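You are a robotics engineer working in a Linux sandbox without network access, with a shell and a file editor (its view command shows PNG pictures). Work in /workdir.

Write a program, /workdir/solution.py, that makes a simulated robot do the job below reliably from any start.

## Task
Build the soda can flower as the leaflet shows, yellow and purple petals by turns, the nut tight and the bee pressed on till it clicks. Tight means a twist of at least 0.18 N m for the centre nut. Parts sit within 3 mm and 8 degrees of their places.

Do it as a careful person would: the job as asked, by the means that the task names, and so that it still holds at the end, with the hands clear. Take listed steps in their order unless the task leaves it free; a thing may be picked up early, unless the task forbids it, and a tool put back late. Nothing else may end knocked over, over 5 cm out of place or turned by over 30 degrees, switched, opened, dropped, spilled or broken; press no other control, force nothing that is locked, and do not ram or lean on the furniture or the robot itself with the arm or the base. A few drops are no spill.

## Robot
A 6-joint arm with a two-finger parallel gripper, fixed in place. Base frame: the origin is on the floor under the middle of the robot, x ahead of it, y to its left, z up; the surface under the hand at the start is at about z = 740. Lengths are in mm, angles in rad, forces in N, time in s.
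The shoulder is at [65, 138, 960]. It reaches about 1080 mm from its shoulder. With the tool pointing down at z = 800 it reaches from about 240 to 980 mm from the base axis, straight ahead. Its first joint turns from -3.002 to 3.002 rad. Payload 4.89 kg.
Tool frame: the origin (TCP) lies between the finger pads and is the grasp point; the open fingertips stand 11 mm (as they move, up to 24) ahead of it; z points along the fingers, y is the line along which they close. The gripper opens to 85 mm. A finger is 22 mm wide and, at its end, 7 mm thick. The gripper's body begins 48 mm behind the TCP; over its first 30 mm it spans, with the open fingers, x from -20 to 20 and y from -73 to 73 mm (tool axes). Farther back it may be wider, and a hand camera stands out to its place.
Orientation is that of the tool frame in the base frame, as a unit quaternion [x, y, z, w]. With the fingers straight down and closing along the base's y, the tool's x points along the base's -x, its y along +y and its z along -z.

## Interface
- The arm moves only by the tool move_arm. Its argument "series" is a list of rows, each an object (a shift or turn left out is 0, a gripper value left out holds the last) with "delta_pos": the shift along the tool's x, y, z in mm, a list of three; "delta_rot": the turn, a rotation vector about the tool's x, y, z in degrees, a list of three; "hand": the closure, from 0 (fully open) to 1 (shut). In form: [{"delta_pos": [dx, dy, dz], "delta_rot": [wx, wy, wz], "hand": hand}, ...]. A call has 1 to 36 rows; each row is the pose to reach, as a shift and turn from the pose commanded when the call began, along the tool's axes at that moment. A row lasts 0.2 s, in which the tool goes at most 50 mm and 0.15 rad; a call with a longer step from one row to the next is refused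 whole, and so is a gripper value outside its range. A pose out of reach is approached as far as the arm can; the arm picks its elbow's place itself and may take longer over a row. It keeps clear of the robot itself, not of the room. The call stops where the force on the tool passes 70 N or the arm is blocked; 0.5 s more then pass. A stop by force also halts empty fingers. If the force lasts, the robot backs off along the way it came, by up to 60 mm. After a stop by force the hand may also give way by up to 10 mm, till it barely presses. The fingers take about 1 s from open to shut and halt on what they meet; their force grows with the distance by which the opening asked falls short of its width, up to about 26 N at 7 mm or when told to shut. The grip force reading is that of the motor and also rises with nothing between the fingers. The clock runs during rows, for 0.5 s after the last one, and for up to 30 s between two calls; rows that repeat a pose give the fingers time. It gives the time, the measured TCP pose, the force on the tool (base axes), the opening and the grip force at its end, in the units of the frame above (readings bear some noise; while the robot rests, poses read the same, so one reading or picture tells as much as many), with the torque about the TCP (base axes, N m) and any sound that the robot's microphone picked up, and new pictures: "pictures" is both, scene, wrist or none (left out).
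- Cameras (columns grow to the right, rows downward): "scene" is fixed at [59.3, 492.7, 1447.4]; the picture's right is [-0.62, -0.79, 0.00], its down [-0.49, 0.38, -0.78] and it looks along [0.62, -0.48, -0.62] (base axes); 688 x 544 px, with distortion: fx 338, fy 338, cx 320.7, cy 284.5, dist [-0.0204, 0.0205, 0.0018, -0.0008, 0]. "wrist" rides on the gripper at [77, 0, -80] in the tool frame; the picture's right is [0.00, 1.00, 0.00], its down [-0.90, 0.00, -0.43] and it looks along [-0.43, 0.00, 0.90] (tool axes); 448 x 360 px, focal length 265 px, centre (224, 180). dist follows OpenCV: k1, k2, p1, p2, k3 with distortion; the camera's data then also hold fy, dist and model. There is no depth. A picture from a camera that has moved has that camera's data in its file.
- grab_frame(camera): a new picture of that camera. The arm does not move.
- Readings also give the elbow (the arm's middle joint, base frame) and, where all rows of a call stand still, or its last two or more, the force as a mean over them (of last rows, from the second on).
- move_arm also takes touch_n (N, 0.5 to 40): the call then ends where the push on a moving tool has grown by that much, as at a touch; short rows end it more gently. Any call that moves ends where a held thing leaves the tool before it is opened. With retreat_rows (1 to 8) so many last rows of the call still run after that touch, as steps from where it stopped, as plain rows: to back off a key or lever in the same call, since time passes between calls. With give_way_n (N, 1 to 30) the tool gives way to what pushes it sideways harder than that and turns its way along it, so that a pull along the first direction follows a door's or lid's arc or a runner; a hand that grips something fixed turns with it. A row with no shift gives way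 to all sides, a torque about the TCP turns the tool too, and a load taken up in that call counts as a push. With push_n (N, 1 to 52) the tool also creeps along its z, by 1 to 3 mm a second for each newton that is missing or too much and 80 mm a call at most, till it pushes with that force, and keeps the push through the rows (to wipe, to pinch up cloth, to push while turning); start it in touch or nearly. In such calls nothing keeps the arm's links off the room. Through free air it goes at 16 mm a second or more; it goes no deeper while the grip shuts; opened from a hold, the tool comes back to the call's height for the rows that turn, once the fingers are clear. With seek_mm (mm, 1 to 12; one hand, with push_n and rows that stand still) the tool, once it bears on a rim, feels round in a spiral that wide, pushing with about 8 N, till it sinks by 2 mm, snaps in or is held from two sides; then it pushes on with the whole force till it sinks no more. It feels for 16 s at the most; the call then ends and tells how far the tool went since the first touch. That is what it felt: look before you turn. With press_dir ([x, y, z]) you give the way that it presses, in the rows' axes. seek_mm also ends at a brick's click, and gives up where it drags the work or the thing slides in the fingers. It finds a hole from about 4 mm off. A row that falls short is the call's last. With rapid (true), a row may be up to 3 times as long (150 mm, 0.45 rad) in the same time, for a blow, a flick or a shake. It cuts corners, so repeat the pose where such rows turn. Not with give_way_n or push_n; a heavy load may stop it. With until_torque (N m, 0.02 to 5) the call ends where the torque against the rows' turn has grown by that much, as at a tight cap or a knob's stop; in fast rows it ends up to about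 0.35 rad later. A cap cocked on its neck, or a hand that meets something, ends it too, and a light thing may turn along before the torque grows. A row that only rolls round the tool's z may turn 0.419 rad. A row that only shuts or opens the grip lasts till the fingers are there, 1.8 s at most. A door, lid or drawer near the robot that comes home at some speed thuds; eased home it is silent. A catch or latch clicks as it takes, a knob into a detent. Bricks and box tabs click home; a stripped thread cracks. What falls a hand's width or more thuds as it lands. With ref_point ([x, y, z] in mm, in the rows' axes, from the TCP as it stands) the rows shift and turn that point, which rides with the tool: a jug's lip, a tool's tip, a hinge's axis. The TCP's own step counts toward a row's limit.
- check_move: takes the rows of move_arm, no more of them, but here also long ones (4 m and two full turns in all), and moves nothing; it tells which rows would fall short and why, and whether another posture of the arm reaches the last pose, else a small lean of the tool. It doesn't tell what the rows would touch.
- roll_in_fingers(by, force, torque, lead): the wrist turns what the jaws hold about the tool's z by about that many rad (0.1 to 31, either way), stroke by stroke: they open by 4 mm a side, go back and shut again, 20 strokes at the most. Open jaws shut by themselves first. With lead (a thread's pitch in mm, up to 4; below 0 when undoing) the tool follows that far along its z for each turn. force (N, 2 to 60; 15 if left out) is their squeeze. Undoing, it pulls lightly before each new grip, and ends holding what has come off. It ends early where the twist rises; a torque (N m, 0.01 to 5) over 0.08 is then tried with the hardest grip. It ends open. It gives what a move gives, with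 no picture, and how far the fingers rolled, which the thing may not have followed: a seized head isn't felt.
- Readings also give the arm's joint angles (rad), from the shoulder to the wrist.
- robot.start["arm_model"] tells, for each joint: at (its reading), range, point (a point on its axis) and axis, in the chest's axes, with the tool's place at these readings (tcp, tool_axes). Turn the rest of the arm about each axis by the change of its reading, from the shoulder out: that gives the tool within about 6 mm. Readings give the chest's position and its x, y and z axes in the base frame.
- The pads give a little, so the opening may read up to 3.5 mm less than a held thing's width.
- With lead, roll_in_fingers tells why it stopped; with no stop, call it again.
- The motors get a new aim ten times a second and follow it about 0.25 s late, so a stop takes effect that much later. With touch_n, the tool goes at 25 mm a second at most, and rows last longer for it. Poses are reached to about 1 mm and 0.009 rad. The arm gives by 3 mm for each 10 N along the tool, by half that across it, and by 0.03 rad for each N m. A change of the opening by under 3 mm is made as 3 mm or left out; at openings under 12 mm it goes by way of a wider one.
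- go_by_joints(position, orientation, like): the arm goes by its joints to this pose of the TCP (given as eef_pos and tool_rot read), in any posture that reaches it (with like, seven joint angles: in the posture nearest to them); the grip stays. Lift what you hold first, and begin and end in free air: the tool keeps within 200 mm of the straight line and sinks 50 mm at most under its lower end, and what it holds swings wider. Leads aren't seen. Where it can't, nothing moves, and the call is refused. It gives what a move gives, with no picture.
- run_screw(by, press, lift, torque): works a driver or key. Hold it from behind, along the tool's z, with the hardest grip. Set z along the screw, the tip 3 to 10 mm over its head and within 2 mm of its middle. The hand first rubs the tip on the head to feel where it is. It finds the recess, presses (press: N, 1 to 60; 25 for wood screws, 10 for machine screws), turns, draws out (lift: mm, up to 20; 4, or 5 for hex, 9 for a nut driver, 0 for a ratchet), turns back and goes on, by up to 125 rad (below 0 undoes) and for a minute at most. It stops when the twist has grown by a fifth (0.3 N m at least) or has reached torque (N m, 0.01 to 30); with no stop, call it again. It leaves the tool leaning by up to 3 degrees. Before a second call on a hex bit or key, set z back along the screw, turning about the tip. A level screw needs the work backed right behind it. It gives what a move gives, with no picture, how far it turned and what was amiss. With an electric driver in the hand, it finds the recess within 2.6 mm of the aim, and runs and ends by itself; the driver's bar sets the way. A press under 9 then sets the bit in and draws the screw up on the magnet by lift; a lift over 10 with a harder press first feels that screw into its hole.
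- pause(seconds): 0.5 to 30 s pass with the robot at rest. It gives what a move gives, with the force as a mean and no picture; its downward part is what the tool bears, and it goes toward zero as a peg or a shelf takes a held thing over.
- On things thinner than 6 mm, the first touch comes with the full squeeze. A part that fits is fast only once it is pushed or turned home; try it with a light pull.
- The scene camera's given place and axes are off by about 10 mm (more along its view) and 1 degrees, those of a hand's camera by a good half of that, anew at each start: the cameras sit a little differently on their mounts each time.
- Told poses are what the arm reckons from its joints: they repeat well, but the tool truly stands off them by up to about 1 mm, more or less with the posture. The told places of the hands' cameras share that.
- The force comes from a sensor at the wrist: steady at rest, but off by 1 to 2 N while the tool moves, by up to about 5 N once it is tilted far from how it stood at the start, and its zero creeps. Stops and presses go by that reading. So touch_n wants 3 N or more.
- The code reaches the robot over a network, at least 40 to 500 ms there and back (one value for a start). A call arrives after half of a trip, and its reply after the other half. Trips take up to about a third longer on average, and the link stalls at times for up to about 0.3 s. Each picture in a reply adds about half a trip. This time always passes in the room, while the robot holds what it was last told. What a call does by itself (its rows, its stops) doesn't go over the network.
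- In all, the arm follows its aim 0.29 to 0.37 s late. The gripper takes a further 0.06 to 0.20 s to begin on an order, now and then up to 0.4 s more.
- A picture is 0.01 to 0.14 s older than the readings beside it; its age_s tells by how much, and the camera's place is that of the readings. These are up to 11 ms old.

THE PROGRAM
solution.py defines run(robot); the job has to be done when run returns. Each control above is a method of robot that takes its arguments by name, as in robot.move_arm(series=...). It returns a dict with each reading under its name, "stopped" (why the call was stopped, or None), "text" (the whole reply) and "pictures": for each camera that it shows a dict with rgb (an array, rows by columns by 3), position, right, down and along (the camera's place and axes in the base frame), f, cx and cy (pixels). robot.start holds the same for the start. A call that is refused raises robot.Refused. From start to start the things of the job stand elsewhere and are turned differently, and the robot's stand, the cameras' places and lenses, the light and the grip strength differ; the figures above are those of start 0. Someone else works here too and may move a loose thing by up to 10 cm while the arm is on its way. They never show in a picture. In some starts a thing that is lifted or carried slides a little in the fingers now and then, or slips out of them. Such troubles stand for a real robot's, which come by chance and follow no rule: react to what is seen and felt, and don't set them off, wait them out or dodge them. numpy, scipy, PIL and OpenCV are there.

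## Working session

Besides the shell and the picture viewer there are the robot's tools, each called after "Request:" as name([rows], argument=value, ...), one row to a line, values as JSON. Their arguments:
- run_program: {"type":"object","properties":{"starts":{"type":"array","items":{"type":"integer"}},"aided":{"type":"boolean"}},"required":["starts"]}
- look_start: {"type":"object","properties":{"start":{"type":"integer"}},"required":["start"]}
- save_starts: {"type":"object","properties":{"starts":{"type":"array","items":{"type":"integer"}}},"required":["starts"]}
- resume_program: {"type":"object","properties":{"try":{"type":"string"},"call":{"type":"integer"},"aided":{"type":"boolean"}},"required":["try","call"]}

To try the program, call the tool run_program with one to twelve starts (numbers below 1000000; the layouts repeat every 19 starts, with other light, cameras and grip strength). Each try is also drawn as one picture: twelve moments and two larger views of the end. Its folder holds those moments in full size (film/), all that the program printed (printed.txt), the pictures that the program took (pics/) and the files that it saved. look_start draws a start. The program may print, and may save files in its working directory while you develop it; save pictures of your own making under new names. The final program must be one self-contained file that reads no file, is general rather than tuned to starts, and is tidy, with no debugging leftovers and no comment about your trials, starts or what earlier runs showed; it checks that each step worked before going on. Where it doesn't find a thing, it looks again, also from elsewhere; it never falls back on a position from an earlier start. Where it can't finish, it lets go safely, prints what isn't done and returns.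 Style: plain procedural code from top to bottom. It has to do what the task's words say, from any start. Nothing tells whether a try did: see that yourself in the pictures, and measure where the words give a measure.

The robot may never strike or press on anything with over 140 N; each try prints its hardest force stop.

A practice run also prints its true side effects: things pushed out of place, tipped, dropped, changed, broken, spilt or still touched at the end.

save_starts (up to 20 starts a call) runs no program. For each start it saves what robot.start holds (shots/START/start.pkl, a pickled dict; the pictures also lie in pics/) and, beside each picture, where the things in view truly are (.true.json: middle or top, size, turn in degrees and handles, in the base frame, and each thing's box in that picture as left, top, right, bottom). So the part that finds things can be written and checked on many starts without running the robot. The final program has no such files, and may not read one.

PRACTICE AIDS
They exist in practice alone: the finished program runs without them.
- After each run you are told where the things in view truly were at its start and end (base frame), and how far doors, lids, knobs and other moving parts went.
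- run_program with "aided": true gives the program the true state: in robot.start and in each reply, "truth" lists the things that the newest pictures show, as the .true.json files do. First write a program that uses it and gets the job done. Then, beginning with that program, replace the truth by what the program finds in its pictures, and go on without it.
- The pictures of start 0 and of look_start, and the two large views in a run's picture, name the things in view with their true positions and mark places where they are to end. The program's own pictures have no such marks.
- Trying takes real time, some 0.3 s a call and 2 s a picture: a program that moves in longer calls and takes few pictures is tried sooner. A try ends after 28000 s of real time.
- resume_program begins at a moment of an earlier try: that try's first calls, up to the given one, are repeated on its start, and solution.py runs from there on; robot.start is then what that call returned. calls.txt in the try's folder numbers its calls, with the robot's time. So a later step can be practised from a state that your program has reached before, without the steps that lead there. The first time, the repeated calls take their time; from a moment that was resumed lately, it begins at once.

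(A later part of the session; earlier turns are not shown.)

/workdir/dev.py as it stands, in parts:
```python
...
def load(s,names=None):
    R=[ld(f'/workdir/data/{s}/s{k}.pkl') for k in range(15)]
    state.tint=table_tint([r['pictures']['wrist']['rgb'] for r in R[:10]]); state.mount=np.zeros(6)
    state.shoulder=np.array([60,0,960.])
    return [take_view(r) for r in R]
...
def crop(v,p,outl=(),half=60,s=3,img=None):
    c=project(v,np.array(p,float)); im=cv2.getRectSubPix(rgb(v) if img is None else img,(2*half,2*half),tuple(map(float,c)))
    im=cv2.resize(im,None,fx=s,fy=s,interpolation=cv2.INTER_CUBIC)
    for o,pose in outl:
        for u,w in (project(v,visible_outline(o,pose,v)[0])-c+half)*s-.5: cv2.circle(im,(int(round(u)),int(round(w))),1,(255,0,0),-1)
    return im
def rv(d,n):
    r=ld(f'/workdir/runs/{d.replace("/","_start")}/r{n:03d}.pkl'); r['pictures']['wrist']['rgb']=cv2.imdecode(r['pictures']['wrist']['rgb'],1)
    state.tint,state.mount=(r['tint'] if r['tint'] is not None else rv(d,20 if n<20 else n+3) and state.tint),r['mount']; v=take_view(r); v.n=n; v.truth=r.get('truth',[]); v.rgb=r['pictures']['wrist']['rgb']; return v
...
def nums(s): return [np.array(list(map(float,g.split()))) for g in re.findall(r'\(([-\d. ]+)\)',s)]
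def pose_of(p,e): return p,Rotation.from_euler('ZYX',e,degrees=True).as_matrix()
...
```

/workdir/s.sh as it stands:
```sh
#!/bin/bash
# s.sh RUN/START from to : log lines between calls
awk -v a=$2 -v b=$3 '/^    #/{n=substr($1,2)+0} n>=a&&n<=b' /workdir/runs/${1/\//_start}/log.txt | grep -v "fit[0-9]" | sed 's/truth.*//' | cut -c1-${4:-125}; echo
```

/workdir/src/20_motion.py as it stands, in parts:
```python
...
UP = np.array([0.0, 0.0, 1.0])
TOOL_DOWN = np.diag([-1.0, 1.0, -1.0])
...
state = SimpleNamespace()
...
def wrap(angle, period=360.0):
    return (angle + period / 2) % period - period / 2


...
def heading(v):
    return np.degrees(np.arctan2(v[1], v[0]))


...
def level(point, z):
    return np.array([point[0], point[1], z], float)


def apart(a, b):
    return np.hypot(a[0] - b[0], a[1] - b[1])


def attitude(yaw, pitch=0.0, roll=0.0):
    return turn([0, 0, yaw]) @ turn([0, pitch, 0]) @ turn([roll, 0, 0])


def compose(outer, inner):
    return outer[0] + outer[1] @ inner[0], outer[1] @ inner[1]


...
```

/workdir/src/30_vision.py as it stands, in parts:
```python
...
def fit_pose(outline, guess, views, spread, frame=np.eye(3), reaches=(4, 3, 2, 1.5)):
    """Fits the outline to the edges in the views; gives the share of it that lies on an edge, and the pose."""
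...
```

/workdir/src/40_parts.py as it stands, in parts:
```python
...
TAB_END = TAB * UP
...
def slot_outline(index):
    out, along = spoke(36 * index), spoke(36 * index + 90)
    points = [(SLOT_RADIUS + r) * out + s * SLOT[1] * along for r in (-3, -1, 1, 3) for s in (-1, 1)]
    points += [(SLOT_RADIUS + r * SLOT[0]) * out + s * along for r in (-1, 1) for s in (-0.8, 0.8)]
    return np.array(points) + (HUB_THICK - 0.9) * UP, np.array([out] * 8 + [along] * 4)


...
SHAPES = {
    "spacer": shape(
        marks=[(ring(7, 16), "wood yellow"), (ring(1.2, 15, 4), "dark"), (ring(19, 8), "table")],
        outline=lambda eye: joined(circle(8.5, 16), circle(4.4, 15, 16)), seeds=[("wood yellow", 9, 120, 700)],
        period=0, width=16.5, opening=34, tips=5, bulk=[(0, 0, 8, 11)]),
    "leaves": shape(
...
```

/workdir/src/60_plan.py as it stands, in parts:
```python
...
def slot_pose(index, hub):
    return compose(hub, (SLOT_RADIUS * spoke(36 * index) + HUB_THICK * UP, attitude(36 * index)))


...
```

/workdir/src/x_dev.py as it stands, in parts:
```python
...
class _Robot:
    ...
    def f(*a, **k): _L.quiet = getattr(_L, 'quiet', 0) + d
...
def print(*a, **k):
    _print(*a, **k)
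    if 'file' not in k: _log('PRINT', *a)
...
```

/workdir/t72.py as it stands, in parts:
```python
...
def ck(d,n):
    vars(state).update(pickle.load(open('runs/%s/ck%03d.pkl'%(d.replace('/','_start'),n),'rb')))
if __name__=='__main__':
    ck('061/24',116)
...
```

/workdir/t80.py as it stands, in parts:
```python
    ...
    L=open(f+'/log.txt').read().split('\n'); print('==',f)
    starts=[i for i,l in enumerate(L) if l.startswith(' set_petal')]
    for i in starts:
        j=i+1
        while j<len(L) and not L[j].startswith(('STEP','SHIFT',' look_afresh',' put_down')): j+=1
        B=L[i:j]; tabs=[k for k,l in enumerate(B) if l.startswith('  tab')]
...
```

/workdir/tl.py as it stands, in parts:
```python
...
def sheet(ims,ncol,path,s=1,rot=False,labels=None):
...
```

View /workdir/v/b.png

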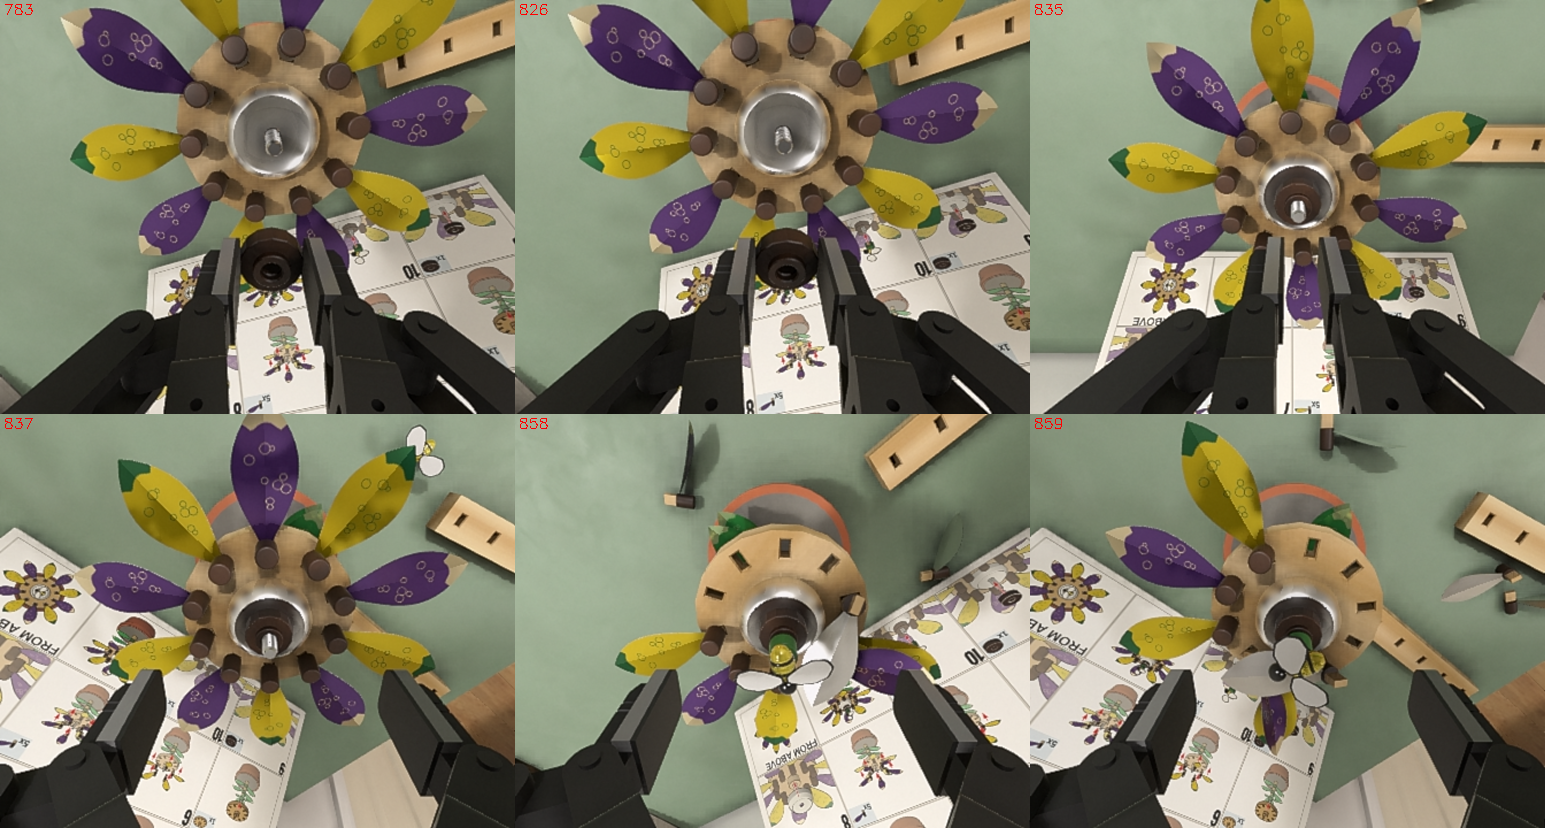

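View /workdir/v/a.png

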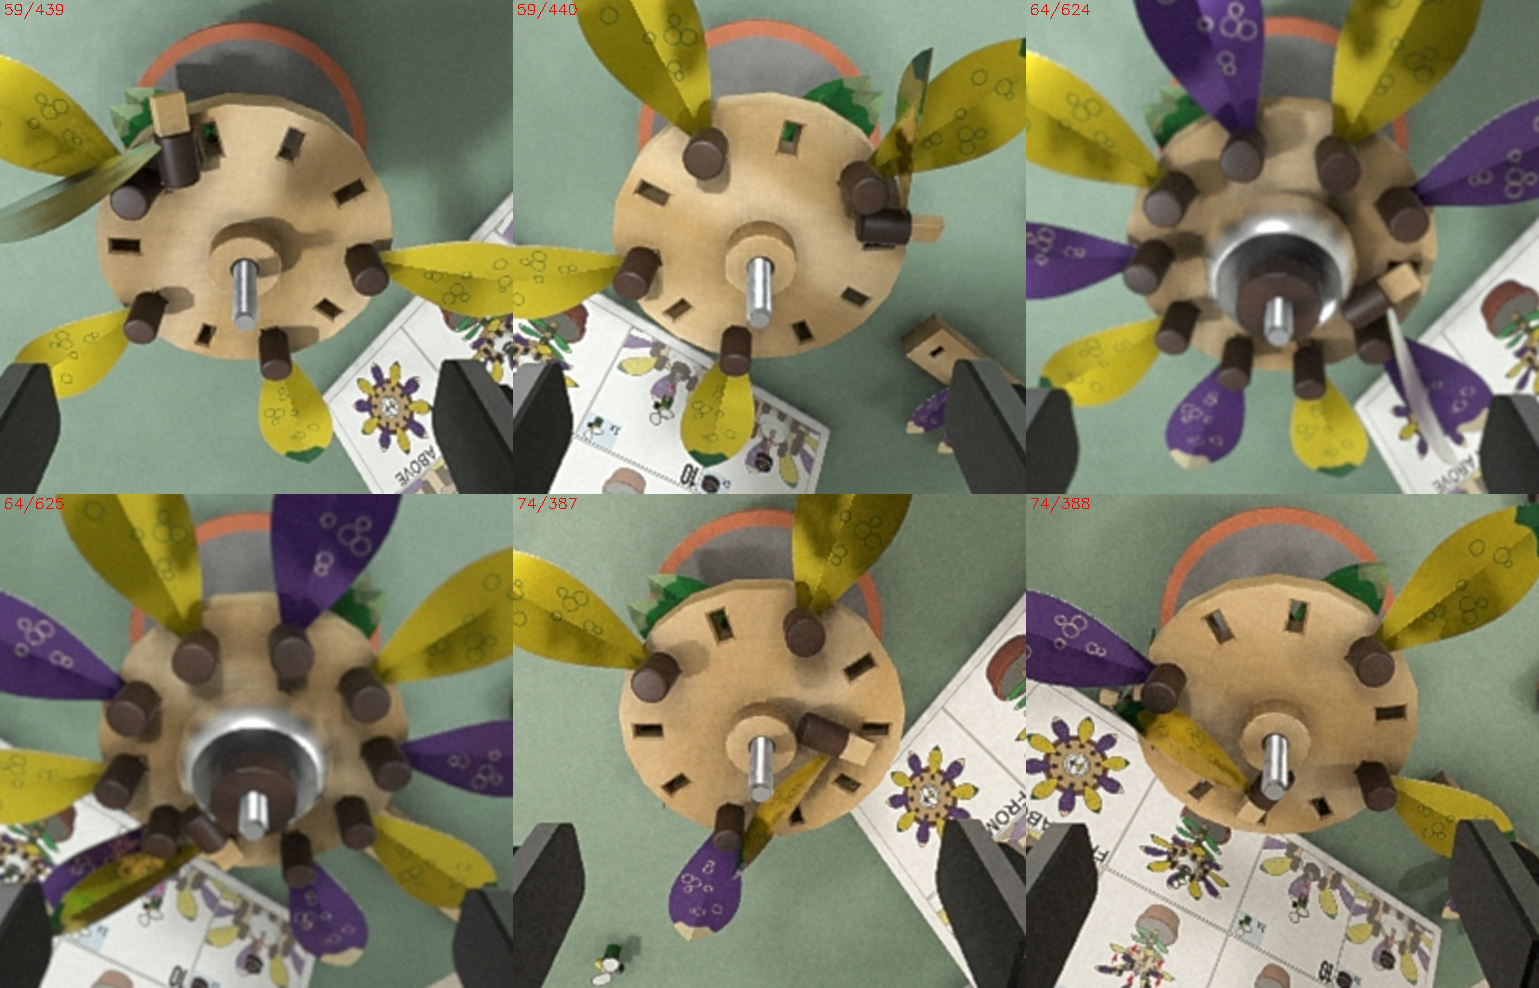

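```bash
cd /workdir && cat > t81.py <<'E'
from t72 import *
for s in (57,58,60,62,64,66,67,71,75):
    L=open(f'runs/062_start{s}/log.txt').read().split('\n')
    i=[k for k,l in enumerate(L) if l.startswith('  seated nut')][0]
    n=int(re.search(r'#(\d+)',L[i-1]).group(1))
    ck(f'062/{s}',max(int(f[-7:-4]) for f in glob.glob(f'runs/062_start{s}/ck*.pkl') if int(f[-7:-4])<n))
    views=[rv(f'062/{s}',k) for k in (n,n+1,n+2)]
    out=[]
    for dz in (-3,0,3,6,9):
        sh,p=fit_pose(SHAPES['nut'].outline,(level(state.stand,907.5+dz),np.eye(3)),views,[1,1,1.5,.3,.3,.01]); out.append('%.2f@%.1f'%(sh,p[0][2]))
    j=[k for k,l in enumerate(L) if l.startswith('STEP nut')][0]
    print(s,out,'threads',sum(l.startswith('  stem') for l in L[j:i]),[l.split(')')[0].split('(')[1].split()[2] for l in L[j:i] if ' roll ' in l], [l.split()[1] for l in L[j:i] if ' roll ' in l][-1], L[j-3].split()[1] if L[j-3].startswith('    #') else '')
    print('   ',[l[:60] for l in L[j:i] if 'held after' in l][-1], [re.findall(r'\(([-\d. ]+)\)',l)[1].split()[0] for l in L[j-3:i+12] if l.startswith('  track')])
E
python3 t81.py; tail -5 runs/062_start57/calls.txt; grep -n "^ *83[34]\b" runs/062_start57/calls.txt | cut -c1-300
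```

```text
57 ['0.70@904.5', '0.71@905.7', '0.67@906.6', '0.45@915.4', '0.41@917.6'] threads 6 ['948.5', '948.6'] 1794s 1640s
      held after  (0.6 0.0 30.1)(-24.2 0.6 -0.4) 0.50 0.61 ['41.7', '39.7', '38.7', '39.9', '38.5', '40.1', '45.1', '43.3']
58 ['0.75@906.5', '0.75@906.7', '0.76@906.9', '0.42@911.3', '0.36@917.7'] threads 1 ['941.4', '938.5', '938.1'] 1610s 1418s
      held after  (-0.4 -0.0 30.0)(11.9 0.3 -0.2) 0.87 0.87 ['43.5', '42.7', '45.5']
60 ['0.73@906.5', '0.72@906.7', '0.73@907.0', '0.69@908.2', '0.40@917.8'] threads 2 ['942.1', '938.5', '937.6'] 1369s 1161s
      held after  (0.5 0.0 30.3)(60.1 0.2 0.2) 0.74 0.74 ['38.2', '38.2', '39.8', '33.0']
62 ['0.71@906.8', '0.72@907.0', '0.74@907.2', '0.53@909.8', '0.35@917.7'] threads 1 ['941.8', '939.1', '938.4'] 1353s 1158s
      held after  (0.5 -0.0 30.4)(24.0 -0.0 -0.0) 0.95 0.95 ['-1.1', '-2.0', '-0.3']
64 ['0.74@906.9', '0.74@907.1', '0.72@907.7', '0.40@911.8', '0.47@918.6'] threads 1 ['941.5', '940.1', '940.5'] 1433s 1234s
      held after  (-0.0 0.1 30.4)(24.1 -0.1 -0.3) 0.90 0.90 ['25.1', '22.7', '23.8']
66 ['0.78@906.7', '0.76@906.9', '0.79@907.1', '0.44@911.7', '0.38@917.6'] threads 2 ['941.3', '939.5', '939.3'] 1332s 1120s
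      held after  (0.2 0.0 30.7)(47.9 0.1 0.2) 0.76 0.76 ['22.3', '20.2', '19.7', '18.8']
67 ['0.79@906.9', '0.79@907.1', '0.79@907.2', '0.36@912.6', '0.40@917.8'] threads 1 ['942.6', '940.1', '939.9'] 1368s 1171s
      held after  (-0.1 0.1 30.5)(24.2 -0.1 0.1) 0.90 0.85 ['33.2', '32.0', '33.4']
71 ['0.76@906.9', '0.77@907.1', '0.76@907.3', '0.41@910.2', '0.42@917.6'] threads 1 ['941.9', '940.9', '941.3'] 2057s 1864s
      held after  (0.1 0.1 29.6)(48.2 -0.1 -0.1) 0.70 0.70 ['31.2', '34.2', '36.3']
75 ['0.70@907.4', '0.70@907.5', '0.68@907.7', '0.35@912.2', '0.35@918.4'] threads 1 ['942.8', '940.9', '940.6'] 1338s 1142s
      held after  (0.2 -0.0 29.7)(11.9 -0.0 -0.1) 0.88 0.88 ['42.0', '36.2', '44.9']
1434 4096.6 s move_arm
1435 4098.9 s move_arm
1436 4100.3 s move_arm
1437 4102.1 s move_arm
1438 4105.4 s move_arm
833:833 1759.5 s roll_in_fingers
834:834 1793.8 s roll_in_fingers
```

```bash
cd /workdir && python3 - <<'E'
import glob,re,pickle,cv2,numpy as np
from tl import sheet
ims=[];lab=[]
for s in (57,58,60,62,64,66):
    L=open(f'runs/062_start{s}/log.txt').read().split('\n')
    j=[k for k,l in enumerate(L) if l.startswith('STEP nut')][0]
    k=[k for k,l in enumerate(L) if k>j and l.startswith('  held before')][0]
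    n=int(re.search(r'#(\d+)',L[k-1]).group(1))
    r=pickle.load(open(f'runs/062_start{s}/r{n:03d}.pkl','rb')); im=cv2.imdecode(r['pictures']['wrist']['rgb'],1)
    im=(255*(im/255.)**0.6).astype(np.uint8)
    ims.append(cv2.resize(im[180:270,175:285],None,fx=4,fy=4,interpolation=cv2.INTER_CUBIC)); lab.append(f'{s}/{n}')
    print(s,r['mount'].round(1))
sheet(ims,3,'v/a.png',1,False,lab)
E
./s.sh 062/57 774 779 170; grep -n "fit" runs/062_start57/log.txt | awk -F: '$1>1336&&$1<1352'
```

```text
57 [-5.1  4.9 -5.   0.4 -0.2  0. ]
58 [-3.6 -1.3 -5.7  0.3  0.1 -0.1]
60 [  4.4   2.1 -12.1  -0.8   0.4   0.4]
62 [ 1.6 -1.1  6.5 -0.2  0.1  0.2]
64 [-0.1 -6.7 10.7 -0.5  0.1 -0.8]
66 [ 2.9 -0.6 -2.3 -0.3  0.7  0.5]
    #774 1640s move  (632.0 -17.8 984.6) (40 -6 -0) F (0.9 0.3 -0.4) g 85.1 PIC 
  track True (643.1 -8.6 878.4)(41.7 0.0 0.0) 
  slots ypypypypyp
STEP nut nut #774
 pick nut (340.2 259.9 739.8)(0.0 0.0 0.0)
    #775 1644s move  (339.1 259.3 830.7) (24 -0 0) F (0.3 0.0 0.2) g 44.0 PIC 
  recheck 0.88 
    #776 1645s move  (337.3 259.7 829.6) (24 0 0) F (0.4 -0.7 0.3) g 44.0  
    #777 1647s move  (337.6 259.0 792.1) (24 0 0) F (0.3 -0.3 0.1) g 44.0 PIC 
  recheck 0.84 
    #778 1649s move T (336.9 258.7 769.5) (24 0 0) F (0.6 0.0 0.2) g 44.0  
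    #779 1650s move  (337.0 258.7 769.6) (24 -0 0) F (0.4 0.1 0.3) g 27.8  

1339:   fit109 share 0.75 (337.7 259.2 739.8)(0.0 0.0 0.0) moved (-2.5 -0.7 -0.0) (0.0 0.0 0.0)
1340:   fit110 share 0.71 (337.4 259.0 739.8)(0.0 0.0 0.0) moved (-1.1 -0.6 -0.0) (0.0 0.0 0.0)
1344:   fit111 share 0.64 (337.1 258.8 739.8)(0.0 0.0 0.0) moved (-0.6 -0.5 -0.0) (0.0 0.0 0.0)
1345:   fit112 share 0.67 (337.2 258.8 739.8)(0.0 0.0 0.0) moved (-1.0 -0.8 -0.0) (0.0 0.0 0.0)
```

View /workdir/v/a.png

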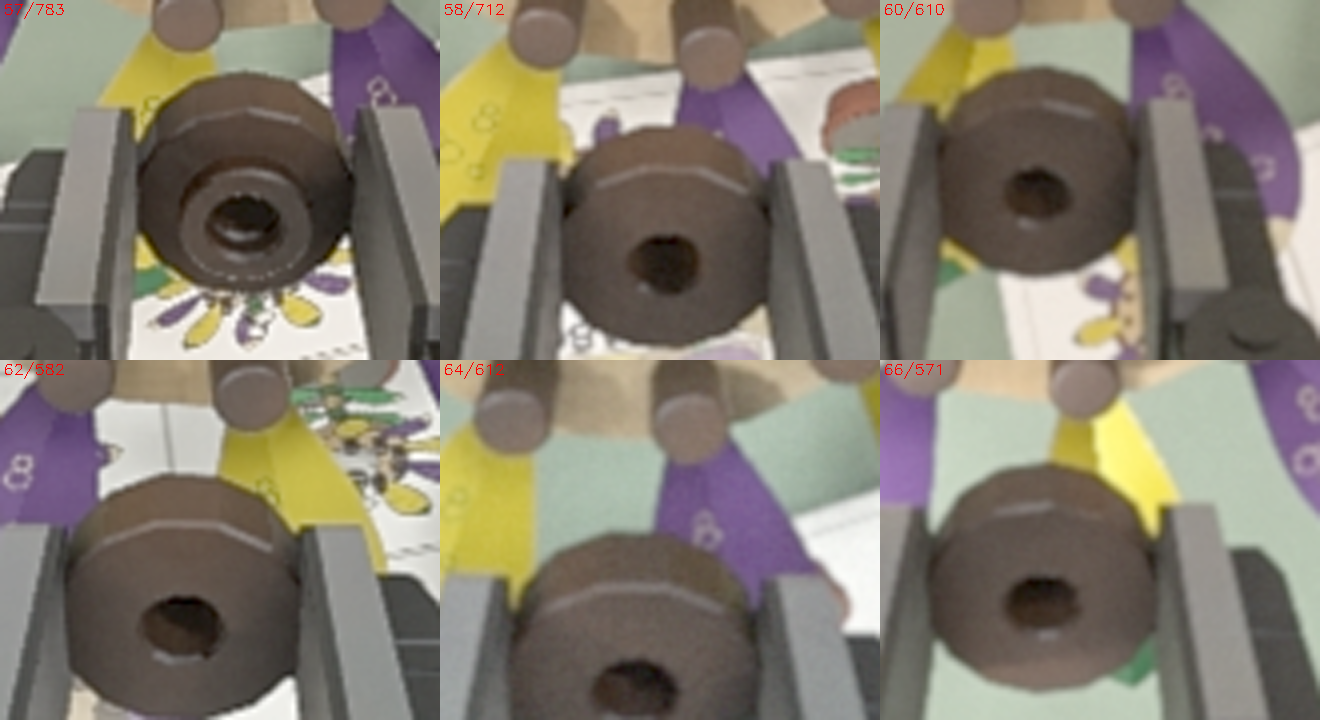

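```bash
cd /workdir && grep -n "SHIFT\|PRINT\|heard" runs/062_start57/log.txt | cut -c1-150 | head -20; grep "stock" runs/062_start57/log.txt | grep -o "nut([^)]*)[0-9.]*" | head -8; python3 - <<'E'
import glob,json
for s in range(19):
    for f in glob.glob(f'shots/{s}/pics/*scene.true.json'):
        T=json.load(open(f)); T=T if isinstance(T,list) else T.get('things',T)
        print(s,[(t['centre'],t.get('tilt')) for t in T if 'nut' in t['name']])
E
```

```text
35:SHIFT nut (540.5 60.8 739.9)(0.0 0.0 0.0) #22
52:    #30 79s move  (347.4 231.9 873.3) (28 0 -0) F (0.2 0.3 0.0) g 0.0  stopped in row 17: the held thing left the tool; the commanded pose is now t
53:PRINT Setback: the nut slipped out of the fingers
440:PRINT Setback: the yellow petal did not go into its slot
671:PRINT Setback: the yellow petal did not go into its slot
1095:SHIFT purple (835.0 274.3 753.2)(-26.5 23.4 0.6) #633
1191:PRINT Setback: the purple petal did not go into its slot
1449:    #841 1812s move T (490.2 37.6 773.2) (-6 -0 -0) F (0.4 -0.7 0.2) g 65.9   heard: thud, thud, thud, thud
1469:    #855 1836s move  (642.0 -8.4 958.5) (-29 -1 -0) F (-1.9 0.4 11.8) g 47.7   heard: snap
1480:PRINT Setback: no yellow is in sight
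1570:SHIFT overturned petal (515.1 186.1 756.9)(-15.7 0.6 -179.9) #925
1615:    #940 2153s move  (345.8 243.8 831.9) (80 -6 0) F (0.5 -0.2 -0.2) g 85.1 PIC  heard: thud
1617:SHIFT petal on its side (354.9 216.4 746.8)(78.0 -13.4 -90.8) #940
1664:SHIFT petal on its side (529.5 224.8 746.9)(153.7 -13.5 90.3) #955
1703:PRINT Setback: the petal on its side slipped out of the fingers
1797:SHIFT petal on its side (415.4 -323.9 746.4)(-45.0 -14.4 90.5) #1033
1844:SHIFT petal on its side (422.1 -149.8 746.4)(25.5 -14.0 90.5) #1048
1892:SHIFT petal on its side (775.2 100.3 745.8)(-14.6 -13.8 -91.8) #1064
1902:SHIFT petal on its side (544.7 -55.6 746.4)(125.9 -13.2 89.7) #1071
1913:PRINT Setback: a part is not where it was left
nut(540 67 740)0.63
nut(540 61 740)0.94
nut(340 260 740)0.81
nut(340 260 740)0.79
nut(340 260 740)0.81
nut(340 260 740)0.79
0 []
1 []
2 []
3 []
4 []
5 []
6 []
7 []
8 []
9 []
10 []
11 []
12 []
13 []
14 []
15 []
16 []
17 []
18 []
```

```bash
cd /workdir && grep -l "left the tool" runs/0*/log.txt | while read f; do grep -n "left the tool" $f | while IFS=: read ln rest; do k=$(head -n $ln $f | grep "^ pick" | tail -1 | cut -c7-60); echo "$(basename $(dirname $f)) $k | $(echo $rest | cut -c1-60)"; done; done | awk '{print}' | sort -t_ -k2 | cut -c1-150; ls runs | awk -F_ '{print $1}' | uniq -c | awk '$1>=6' | tr '\n' ' '
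```

```text
022_start1 leaves (843.6 -376.4 740.0)(82.1 -0.0 -0.0) | #92 208s move (828.6 -251.1 984.1) (-66 -0 -0) F (0.0 0.1 0.
022_start16 dome (520.1 -510.1 740.0)(-0.0 -0.0 0.0) | #398 906s move (520.5 -510.3 823.2) (-60 0 0) F (0.1 -0.9 -0
023_start20 yellow (540.5 339.2 752.7)(-157.3 22.2 -0.6) | #224 504s move (525.2 331.4 796.8) (-145 22 3) F (1.1 0.7 -2
023_start21 calyx (856.0 -572.9 740.0)(60.2 -0.0 -0.0) | #150 318s move (831.5 -400.3 900.7) (-45 -20 -0) F (0.2 -0.3
023_start22 nut (431.9 -246.9 739.8)(0.0 -0.0 0.0) | #482 1065s move (432.2 -246.1 782.3) (-48 0 -0) F (-0.3 -0.1
061_start24 leaves (782.8 -336.4 740.0)(8.3 0.0 0.0) | #62 151s move (799.7 -137.9 983.9) (4 0 -0) F (-0.1 1.0 0.4)
023_start26 dome (585.7 -291.6 740.1)(-0.0 -0.0 -0.0) | #399 877s move (586.5 -292.3 779.3) (-36 0 -0) F (-0.6 0.3 -
023_start26 dome (592.5 -283.3 740.1)(-0.0 -0.0 -0.0) | #28 77s move (594.0 -283.5 782.1) (-36 -0 0) F (0.2 0.6 -0.7
023_start32 purple (799.5 296.4 752.8)(-4.5 22.3 -1.1) | #334 746s move (803.4 291.8 968.9) (-5 12 1) F (0.1 -0.8 0.7
023_start36 yellow (580.4 152.1 752.8)(150.0 22.0 0.0) | #253 551s move (622.5 58.6 1010.2) (68 2 -15) F (-0.8 0.8 -0
025_start46 hub (596.4 -332.3 740.2)(7.6 -0.0 0.0) | #138 263s move (596.4 -332.2 796.0) (-41 0 -0) F (0.0 0.3 -0
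025_start46 purple (630.7 104.3 760.1)(-0.4 3.0 -0.1) | #325 636s move (407.6 -500.5 829.2) (-59 22 1) F (1.7 0.2 0.
062_start57 nut (540.5 60.8 739.9)(0.0 0.0 0.0) | #30 79s move (347.4 231.9 873.3) (28 0 -0) F (0.2 0.3 0.0) g
062_start57 petal on its side (529.5 224.8 746.9)(153.7 -13.5 90.3 | #964 2217s move (391.2 -82.2 815.4) (109 71 55) F (-7.6 -2.7
018_start6 purple (421.8 162.0 751.6)(120.8 21.7 -0.8) | #302 649s move (500.9 58.6 1010.3) (111 13 -2) F (-0.5 -0.6 
022_start6 spacer (431.1 -452.5 740.0)(0.0 -0.0 -0.0) | #142 289s move (596.1 -284.5 926.7) (-36 0 -0) F (-0.6 -0.8 
062_start68 yellow (352.6 122.2 751.4)(50.8 22.5 -0.8) | #252 588s move (439.6 -296.0 966.1) (-78 7 -6) F (0.3 -0.3 0
033_start9 petal on its side (536.0 238.9 748.1)(-91.9 -14.7 -90. | #66 220s move (416.2 -314.6 881.1) (-58 27 57) F (2.4 0.6 -0
     10 016       9 017       6 019       6 021      12 022      12 023      12 035      10 038       8 061      12 062 
```

```bash
cd /workdir && cat > t82.py <<'E'
from dev import *
def inserts(f):
    L=open(f+'/log.txt').read().split('\n'); out=[]
    for i in [i for i,l in enumerate(L) if l.startswith(' set_petal')]:
        j=i+1
        while j<len(L) and not L[j].startswith(('STEP','SHIFT',' look_afresh',' put_down')): j+=1
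        B=L[i:j]; tabs=[k for k,l in enumerate(B) if l.startswith('  tab')]
        if not tabs: continue
        o=SimpleNamespace(run=f[5:].replace('_start','/'),n0=int(re.search(r'#(\d+)',B[1]).group(1)))
        o.touched,o.pred=map(float,re.findall(r'[\d.]+',[l for l in B if l.startswith('  touched')][0]))
        h=[l for l in B if 'held after' in l][-1]; p,R=pose_of(*nums(h)[:2]); o.held=(p,TOOL_DOWN@R); o.hy=nums(h)[1]; o.clear=float(h.split()[-1])
        o.tabs=[(int(re.search(r'#(\d+)',B[k-1]).group(1)),nums(B[k])[0],nums(B[k])[1],nums(B[k])[2][0],nums(B[k-1])[0]) for k in tabs]
        k=tabs[-1]; o.p0=nums(B[k-1])[0]; F0=nums(B[k-1])[2]; S=[]
        for l in B[k+1:]:
            if not l.startswith('    #'): break
            S.append(l)
        o.ok=any('let_go' in l for l in B)
        if not o.ok: S=S[:-1]
        o.P=np.array([nums(l)[0] for l in S]); o.F=np.array([nums(l)[2] for l in S])-F0
        o.ang=heading(o.p0-o.tabs[-1][2]); o.ax=attitude(o.ang); o.thud=any('heard' in l for l in B); out.append(o)
    return out
if __name__=='__main__':
  for f in sys.argv[1:]:
    print('==',f)
    for o in inserts(f):
        e=o.held[0]+o.held[1]@TAB_END; F=o.F@o.ax; D=(o.P-o.p0)@o.ax; k=abs(F[:,2]).argmax()
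        print(o.n0,'%4.0f'%o.ang,'side %+d'%np.sign(o.hy[0]),'tab in hand %5.2f %5.2f'%(e[0],e[1]),'r %.2f t %5.2f'%tuple(o.tabs[-1][1][:2]),'R %.2f'%apart(o.p0,o.tabs[-1][2]),'F',F[k].round(1),'meanFr %.1f'%F[1:,0].mean(),'D',D[1,:2].round(1),'' if o.ok else 'ABORT','THUD'*o.thud)
E
python3 t82.py runs/062_start{57,58,59,68,71}
```

```text
== runs/062_start57
182   42 side +1 tab in hand -0.36  0.08 r 0.42 t  0.00 R 44.40 F [-0.2  0.2 -0.4] meanFr -0.1 D [ 0.  -0.1]  
218 -176 side +1 tab in hand -0.10 -0.04 r 0.49 t -0.12 R 44.22 F [-1.3  0.6  1.5] meanFr -1.3 D [-0.1  0.2] ABORT 
276 -176 side +1 tab in hand  0.04  0.36 r 0.17 t -0.16 R 43.92 F [0.1 0.1 0.6] meanFr -0.1 D [-0.1 -0.1]  
311  -33 side +1 tab in hand -1.03  0.18 r 0.57 t -0.03 R 44.88 F [-0.1 -0.1  0.4] meanFr -0.2 D [0. 0.]  
357 -103 side -1 tab in hand  0.48 -0.06 r 0.23 t  0.11 R 44.31 F [-0.3 -0.4  3.5] meanFr 0.1 D [ 0.3 -0.1] ABORT 
416  113 side +1 tab in hand  0.73 -0.06 r 0.26 t  0.12 R 44.04 F [-0.6  0.2 -0.3] meanFr -0.3 D [-0.   0.2]  
455 -103 side -1 tab in hand  0.46 -0.00 r 0.41 t -0.08 R 44.49 F [-0.5  0.4  0.4] meanFr -0.2 D [-0.3  0.2]  
494    5 side +1 tab in hand  0.20  0.00 r 0.25 t -0.10 R 44.05 F [-0.1 -0.7  0.4] meanFr -0.2 D [-0.1  0.1]  
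529  149 side +1 tab in hand  0.21  0.01 r 0.26 t -0.13 R 44.35 F [ 0.3  0.2 -0.5] meanFr 0.3 D [-0.3  0.3]  
566  -67 side -1 tab in hand -0.52 -0.04 r 0.29 t  0.14 R 44.33 F [0.  0.6 0.4] meanFr 0.1 D [0.2 0.1]  
603 -139 side -1 tab in hand -0.44 -0.28 r 0.27 t -0.16 R 44.33 F [-0.1 -0.2 -0.5] meanFr 0.2 D [0.1 0.2]  
657   78 side +1 tab in hand  0.34 -0.14 r 0.16 t -0.13 R 44.15 F [-1.3  0.   2. ] meanFr -0.8 D [-0.2 -0.1] ABORT 
724   79 side +1 tab in hand  0.14 -0.16 r 0.37 t -0.02 R 44.35 F [ 0.4 -0.3  0.3] meanFr -0.2 D [-0.3 -0.2]  
== runs/062_start58
160  116 side +1 tab in hand  0.10 -0.08 r 0.28 t -0.06 R 43.83 F [-0.5  0.4  0.6] meanFr -0.7 D [-0.1  0.2]  
196  -29 side -1 tab in hand -0.30 -0.24 r 0.54 t  0.04 R 44.37 F [-0.2  0.1 -0.9] meanFr -0.3 D [0. 0.]  
237 -101 side -1 tab in hand  0.14 -0.06 r 0.23 t  0.16 R 44.01 F [ 0.  -0.7 -0.6] meanFr -0.3 D [ 0.  -0.1]  
272 -172 side -1 tab in hand  0.34  0.06 r 0.36 t -0.05 R 44.08 F [-0.3 -0.4 -0.5] meanFr -0.3 D [0.1 0.1]  
306   43 side -1 tab in hand -0.52 -0.26 r 0.34 t  0.04 R 44.07 F [0.6 0.2 0.4] meanFr 0.2 D [-0.1 -0.1]  
349    7 side +1 tab in hand -0.04 -0.10 r 0.33 t -0.04 R 44.23 F [-0.4  0.7  0.2] meanFr -0.2 D [ 0.3 -0.2]  
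385 -137 side -1 tab in hand -0.12 -0.00 r 0.16 t -0.02 R 44.15 F [-0.6 -0.4  2.1] meanFr -0.4 D [0.1 0.1] ABORT 
446 -139 side -1 tab in hand -0.01  0.13 r 0.28 t -0.02 R 44.28 F [-0.1  0.3  0.7] meanFr -0.1 D [ 0.1 -0.1]  
484  151 side -1 tab in hand  0.50  0.06 r 0.30 t -0.04 R 44.11 F [0.3 0.2 0.5] meanFr 0.2 D [-0.1  0.3]  
520  -64 side -1 tab in hand  0.16 -0.22 r 0.60 t  0.16 R 44.54 F [-1.4 -0.1  1.1] meanFr -0.6 D [-0.2  0.1]  THUD
559   78 side +1 tab in hand  0.61 -0.16 r 0.24 t -0.16 R 44.30 F [ 0.1 -0.1  1.3] meanFr 0.3 D [0.1 0. ]  
649  152 side +1 tab in hand  0.10  0.10 r 0.44 t  0.04 R 44.12 F [-0.3  0.2 -0.3] meanFr -0.1 D [ 0.  -0.2]  
== runs/062_start59
199  173 side -1 tab in hand  0.16  0.02 r 0.16 t -0.03 R 43.91 F [ 0.  -1.2  1.1] meanFr 0.2 D [0.1 0. ]  
234   30 side +1 tab in hand -0.76  0.34 r 0.15 t -0.18 R 43.92 F [-0.1  0.1 -1.3] meanFr -0.3 D [-0.2  0.1]  
271 -115 side -1 tab in hand -0.42  0.02 r 0.43 t  0.13 R 44.60 F [-2.3 -1.   1.9] meanFr -1.7 D [-0.7  0. ] ABORT 
333  -43 side -1 tab in hand -0.20 -0.06 r 0.28 t  0.08 R 44.35 F [-0.1 -0.1 -0.4] meanFr -0.4 D [-0.1  0.2]  
373  102 side +1 tab in hand  0.15 -0.02 r 0.42 t  0.08 R 44.17 F [-0.3 -0.6  0.8] meanFr 0.0 D [-0.1  0.1]  
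410 -115 side -1 tab in hand  0.24 -0.00 r 0.43 t  0.01 R 44.43 F [-0.1 -0.4  0.9] meanFr 0.1 D [0.1 0.4]  
== runs/062_start68
328  -87 side -1 tab in hand -0.16 -0.36 r 0.51 t -0.04 R 44.15 F [ 0.2 -0.  -0.3] meanFr -0.0 D [0.1 0.2]  
365  130 side -1 tab in hand -0.30 -0.14 r 0.20 t -0.03 R 44.22 F [ 0.4 -0.1 -0.4] meanFr 0.3 D [-0.1 -0. ]  
399  -15 side +1 tab in hand  0.26  0.20 r 0.38 t -0.13 R 44.30 F [-0.1  0.2 -0.1] meanFr -0.3 D [-0.2  0.1]  
434   58 side +1 tab in hand -0.07 -0.30 r 0.35 t -0.02 R 44.35 F [-0.2  0.1  0.2] meanFr -0.2 D [-0.2 -0.2]  
471 -159 side -1 tab in hand -0.58  0.06 r 0.26 t  0.13 R 44.05 F [-0.1  0.4  0.4] meanFr -0.3 D [ 0.1 -0.1]  
507   21 side +1 tab in hand -0.20 -0.10 r 0.39 t -0.07 R 44.49 F [ 0.1 -0.1 -0.4] meanFr -0.1 D [0.1 0.3]  
546  165 side +1 tab in hand -0.02 -0.00 r 0.21 t  0.12 R 44.25 F [ 0.1  0.  -0.2] meanFr 0.1 D [0.1 0. ]  
583  -51 side +1 tab in hand -0.35 -0.02 r 0.29 t  0.03 R 44.26 F [-0.2 -0.2 -0.4] meanFr -0.3 D [-0.1 -0. ]  
617   93 side +1 tab in hand  0.02 -0.08 r 0.55 t  0.09 R 44.66 F [-1.5 -0.2  2.1] meanFr -1.0 D [-0.2 -0.2] ABORT 
== runs/062_start71
218  -37 side -1 tab in hand  0.65  0.15 r 0.28 t  0.09 R 44.32 F [ 0.1 -0.4  0.3] meanFr -0.1 D [0.1 0.1]  
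253  109 side +1 tab in hand  0.12  0.12 r 0.29 t  0.07 R 44.30 F [ 0.2  0.3 -0.7] meanFr 0.3 D [-0.1 -0.1]  
290 -180 side +1 tab in hand -0.22 -0.06 r 0.49 t -0.19 R 44.40 F [-0.8  0.2  0.5] meanFr -0.6 D [ 0.2 -0. ]  
328 -108 side -1 tab in hand -0.12  0.08 r 0.21 t -0.06 R 44.02 F [ 0.3 -0.1 -0.7] meanFr 0.0 D [0.1 0.1]  
363   36 side +1 tab in hand  0.24  0.12 r 0.45 t -0.07 R 44.36 F [-0.3 -0.6  0.4] meanFr -0.3 D [-0.1 -0. ]  
399  -72 side -1 tab in hand -0.44  0.02 r 0.43 t -0.15 R 44.24 F [-0.4  0.2  1.4] meanFr -0.2 D [-0.1  0.3]  
441  144 side -1 tab in hand -0.14 -0.24 r 0.27 t  0.03 R 44.06 F [ 0.4 -0.1  0.5] meanFr 0.2 D [-0.  -0.1]  
480   -1 side -1 tab in hand -0.68  0.02 r 0.17 t -0.11 R 44.21 F [ 0.5  0.1 -0.5] meanFr 0.4 D [ 0.3 -0.1]  THUD
569 -179 side +1 tab in hand -0.86 -0.00 r 0.46 t  0.13 R 44.51 F [-1.3  0.1  1.2] meanFr -0.6 D [-0.4  0.2]  THUD
696  105 side -1 tab in hand -0.39  0.07 r 0.51 t  0.11 R 44.80 F [-0.1 -0.3  1.2] meanFr -0.0 D [-0.1 -0.3]  
734  -36 side +1 tab in hand -0.46  0.10 r 0.39 t  0.07 R 44.28 F [0.2 0.3 0.7] meanFr 0.3 D [-0.2 -0.1]  
774  143 side -1 tab in hand -0.70  0.02 r 0.27 t -0.05 R 44.24 F [ 0.3 -0.1 -0.1] meanFr 0.2 D [-0.1  0.1]  
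811 -145 side -1 tab in hand -0.22  0.12 r 0.27 t  0.16 R 44.30 F [-1.  -0.4 -0.7] meanFr -0.7 D [0.  0.4]  
849   72 side +1 tab in hand  0.24  0.04 r 0.49 t -0.04 R 44.15 F [-0.3 -0.1  0.5] meanFr -0.2 D [ 0.1 -0.5]  
```

```bash
cd /workdir && cat > t83.py <<'E'
from t82 import *
def hover_crop(o,k=-1,half=22,s=8,pts=True):
    n,est,hp,hyaw,p=o.tabs[k]; v=rv(o.run,n); hub=(hp,attitude(hyaw)); idx=round(wrap(o.ang-hyaw)/36)%10
    mouth,ax=slot_pose(idx,hub); tab=compose((v.p,v.R),o.held)
    outl=[(lambda e:slot_outline(idx),hub),(tab_outline,tab)] if pts else []
    return crop(v,mouth+3*UP,outl,half,s,v.rgb)
if __name__=='__main__':
    ims=[];lab=[]
    for run,ns in (('57',(218,357,657,276)),('59',(271,410,199,333)),('68',(617,583,328,365))):
        for o in inserts('runs/062_start'+run):
            if o.n0 in ns: ims.append(hover_crop(o)); lab.append('%s/%d %s'%(run,o.n0,'' if o.ok else 'ABORT'))
    sheet(ims,4,'v/a.png',1,False,lab)
E
python3 t83.py; cat t70.py | head -60
```

```text
from dev import *
import os
for S in (0,8,12,13,29,44,53):
    d='061/%d'%S; L=open(f'runs/061_start{S}/log.txt').read().split('\n'); recs=pickle.load(open(f'runs/061_start{S}/rec.pkl','rb'))
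    V=[i for i,l in enumerate(L) if l.startswith('VARIANT')]
    for rec,i in zip(recs,V):
        if 'A2' not in rec: continue
        n=int(L[i+1].split()[0][1:]); vin=rv(d,n); va=rv(d,rec['A2'])
        up=next(l for l in L[i:] if 'POLL up' in l); pr=next(l for l in L[i:] if l.startswith('PROBE'))
        c,res=nums(pr)[:2]
        state.built,state.stand=rec['built'],rec['stand']; state.load=SimpleNamespace(kind=rec['kind'],held=rec['held'])
        oa=tab_offset(va,rec['index'],rec['touched']); oi=tab_offset(vin,rec['index'],rec['touched'])
        axes=slot_pose(rec['index'],rec['hub'])[1]; yaw=heading(axes[:,0])
        new=[(int(y),int(z),int(t)) for y,z,t in re.findall(r'[yp](-?\d+):(\d+)/(\d+)',up) if abs(wrap(int(y)-yaw))<15]
        dv=(vin.p-va.p)@axes
        Rrel=axes.T@vin.R@rec['held'][1]; e=Rotation.from_matrix(Rrel).as_euler('ZYX',degrees=True)
        print(S,rec['index'],rec['kind'][0],'+' if rec['held'][1][0,1]>0 else '-','hover r,t %.2f %.2f'%tuple(oa[:2]-c),'moved %.2f %.2f'%tuple(dv[:2]),'sum r %.2f'%(oa[0]-c[0]+dv[0]),'above seat %.2f'%(vin.p[2]-rec['touched']+40.8+11.7),'ypr',np.round(e,1),'heldz %.1f x %.2f y %.2f'%(rec['held'][0][2],rec['held'][0][0],rec['held'][0][1]),new)
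```

View /workdir/v/a.png

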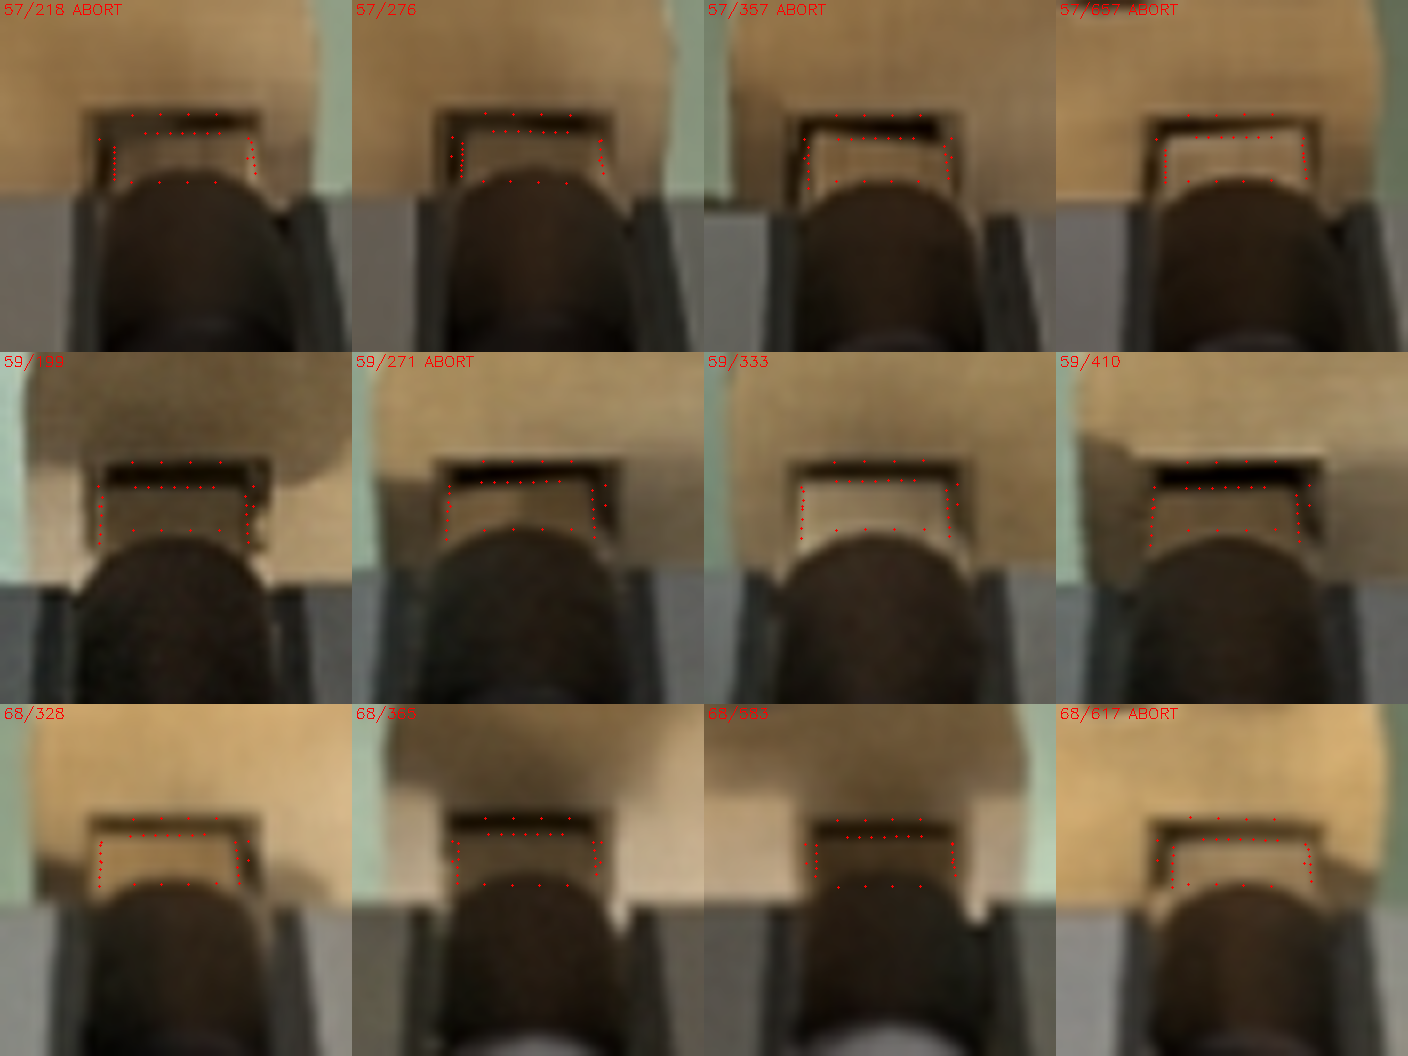

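```bash
cd /workdir && cat > t84.py <<'E'
from t83 import *
ims=[];lab=[]
for run,ns in (('57',(218,357)),('59',(271,))):
    for o in inserts('runs/062_start'+run):
        if o.n0 in ns:
            for k in (0,1,-1): ims.append(hover_crop(o,k,14,12,False)); lab.append('%s/%d'%(run,o.tabs[k][0]))
            v=rv(o.run,o.tabs[-1][0]); tab=compose((v.p,v.R),o.held)
            ims.append(crop(v,tab[0]+tab[1]@[25,0,5],[(held_petal_outline,tab)],84,2,v.rgb)); lab.append('')
            print(o.n0,o.hy,Rotation.from_matrix(o.ax.T@tab[1]).as_euler('ZYX',degrees=True).round(1),o.tabs[-1][3])
sheet(ims,4,'v/a.png',1,False,lab)
E
python3 t84.py
```

```text
218 [89.8  0.2 -0.5] [ 0.9 -0.3  0.1] 41.2
357 [-89.2   0.2  -0.9] [ 0.7  0.3 -0.1] 40.7
271 [-89.3   0.1  -0.4] [ 1.4  0.3 -0. ] 29.5
```

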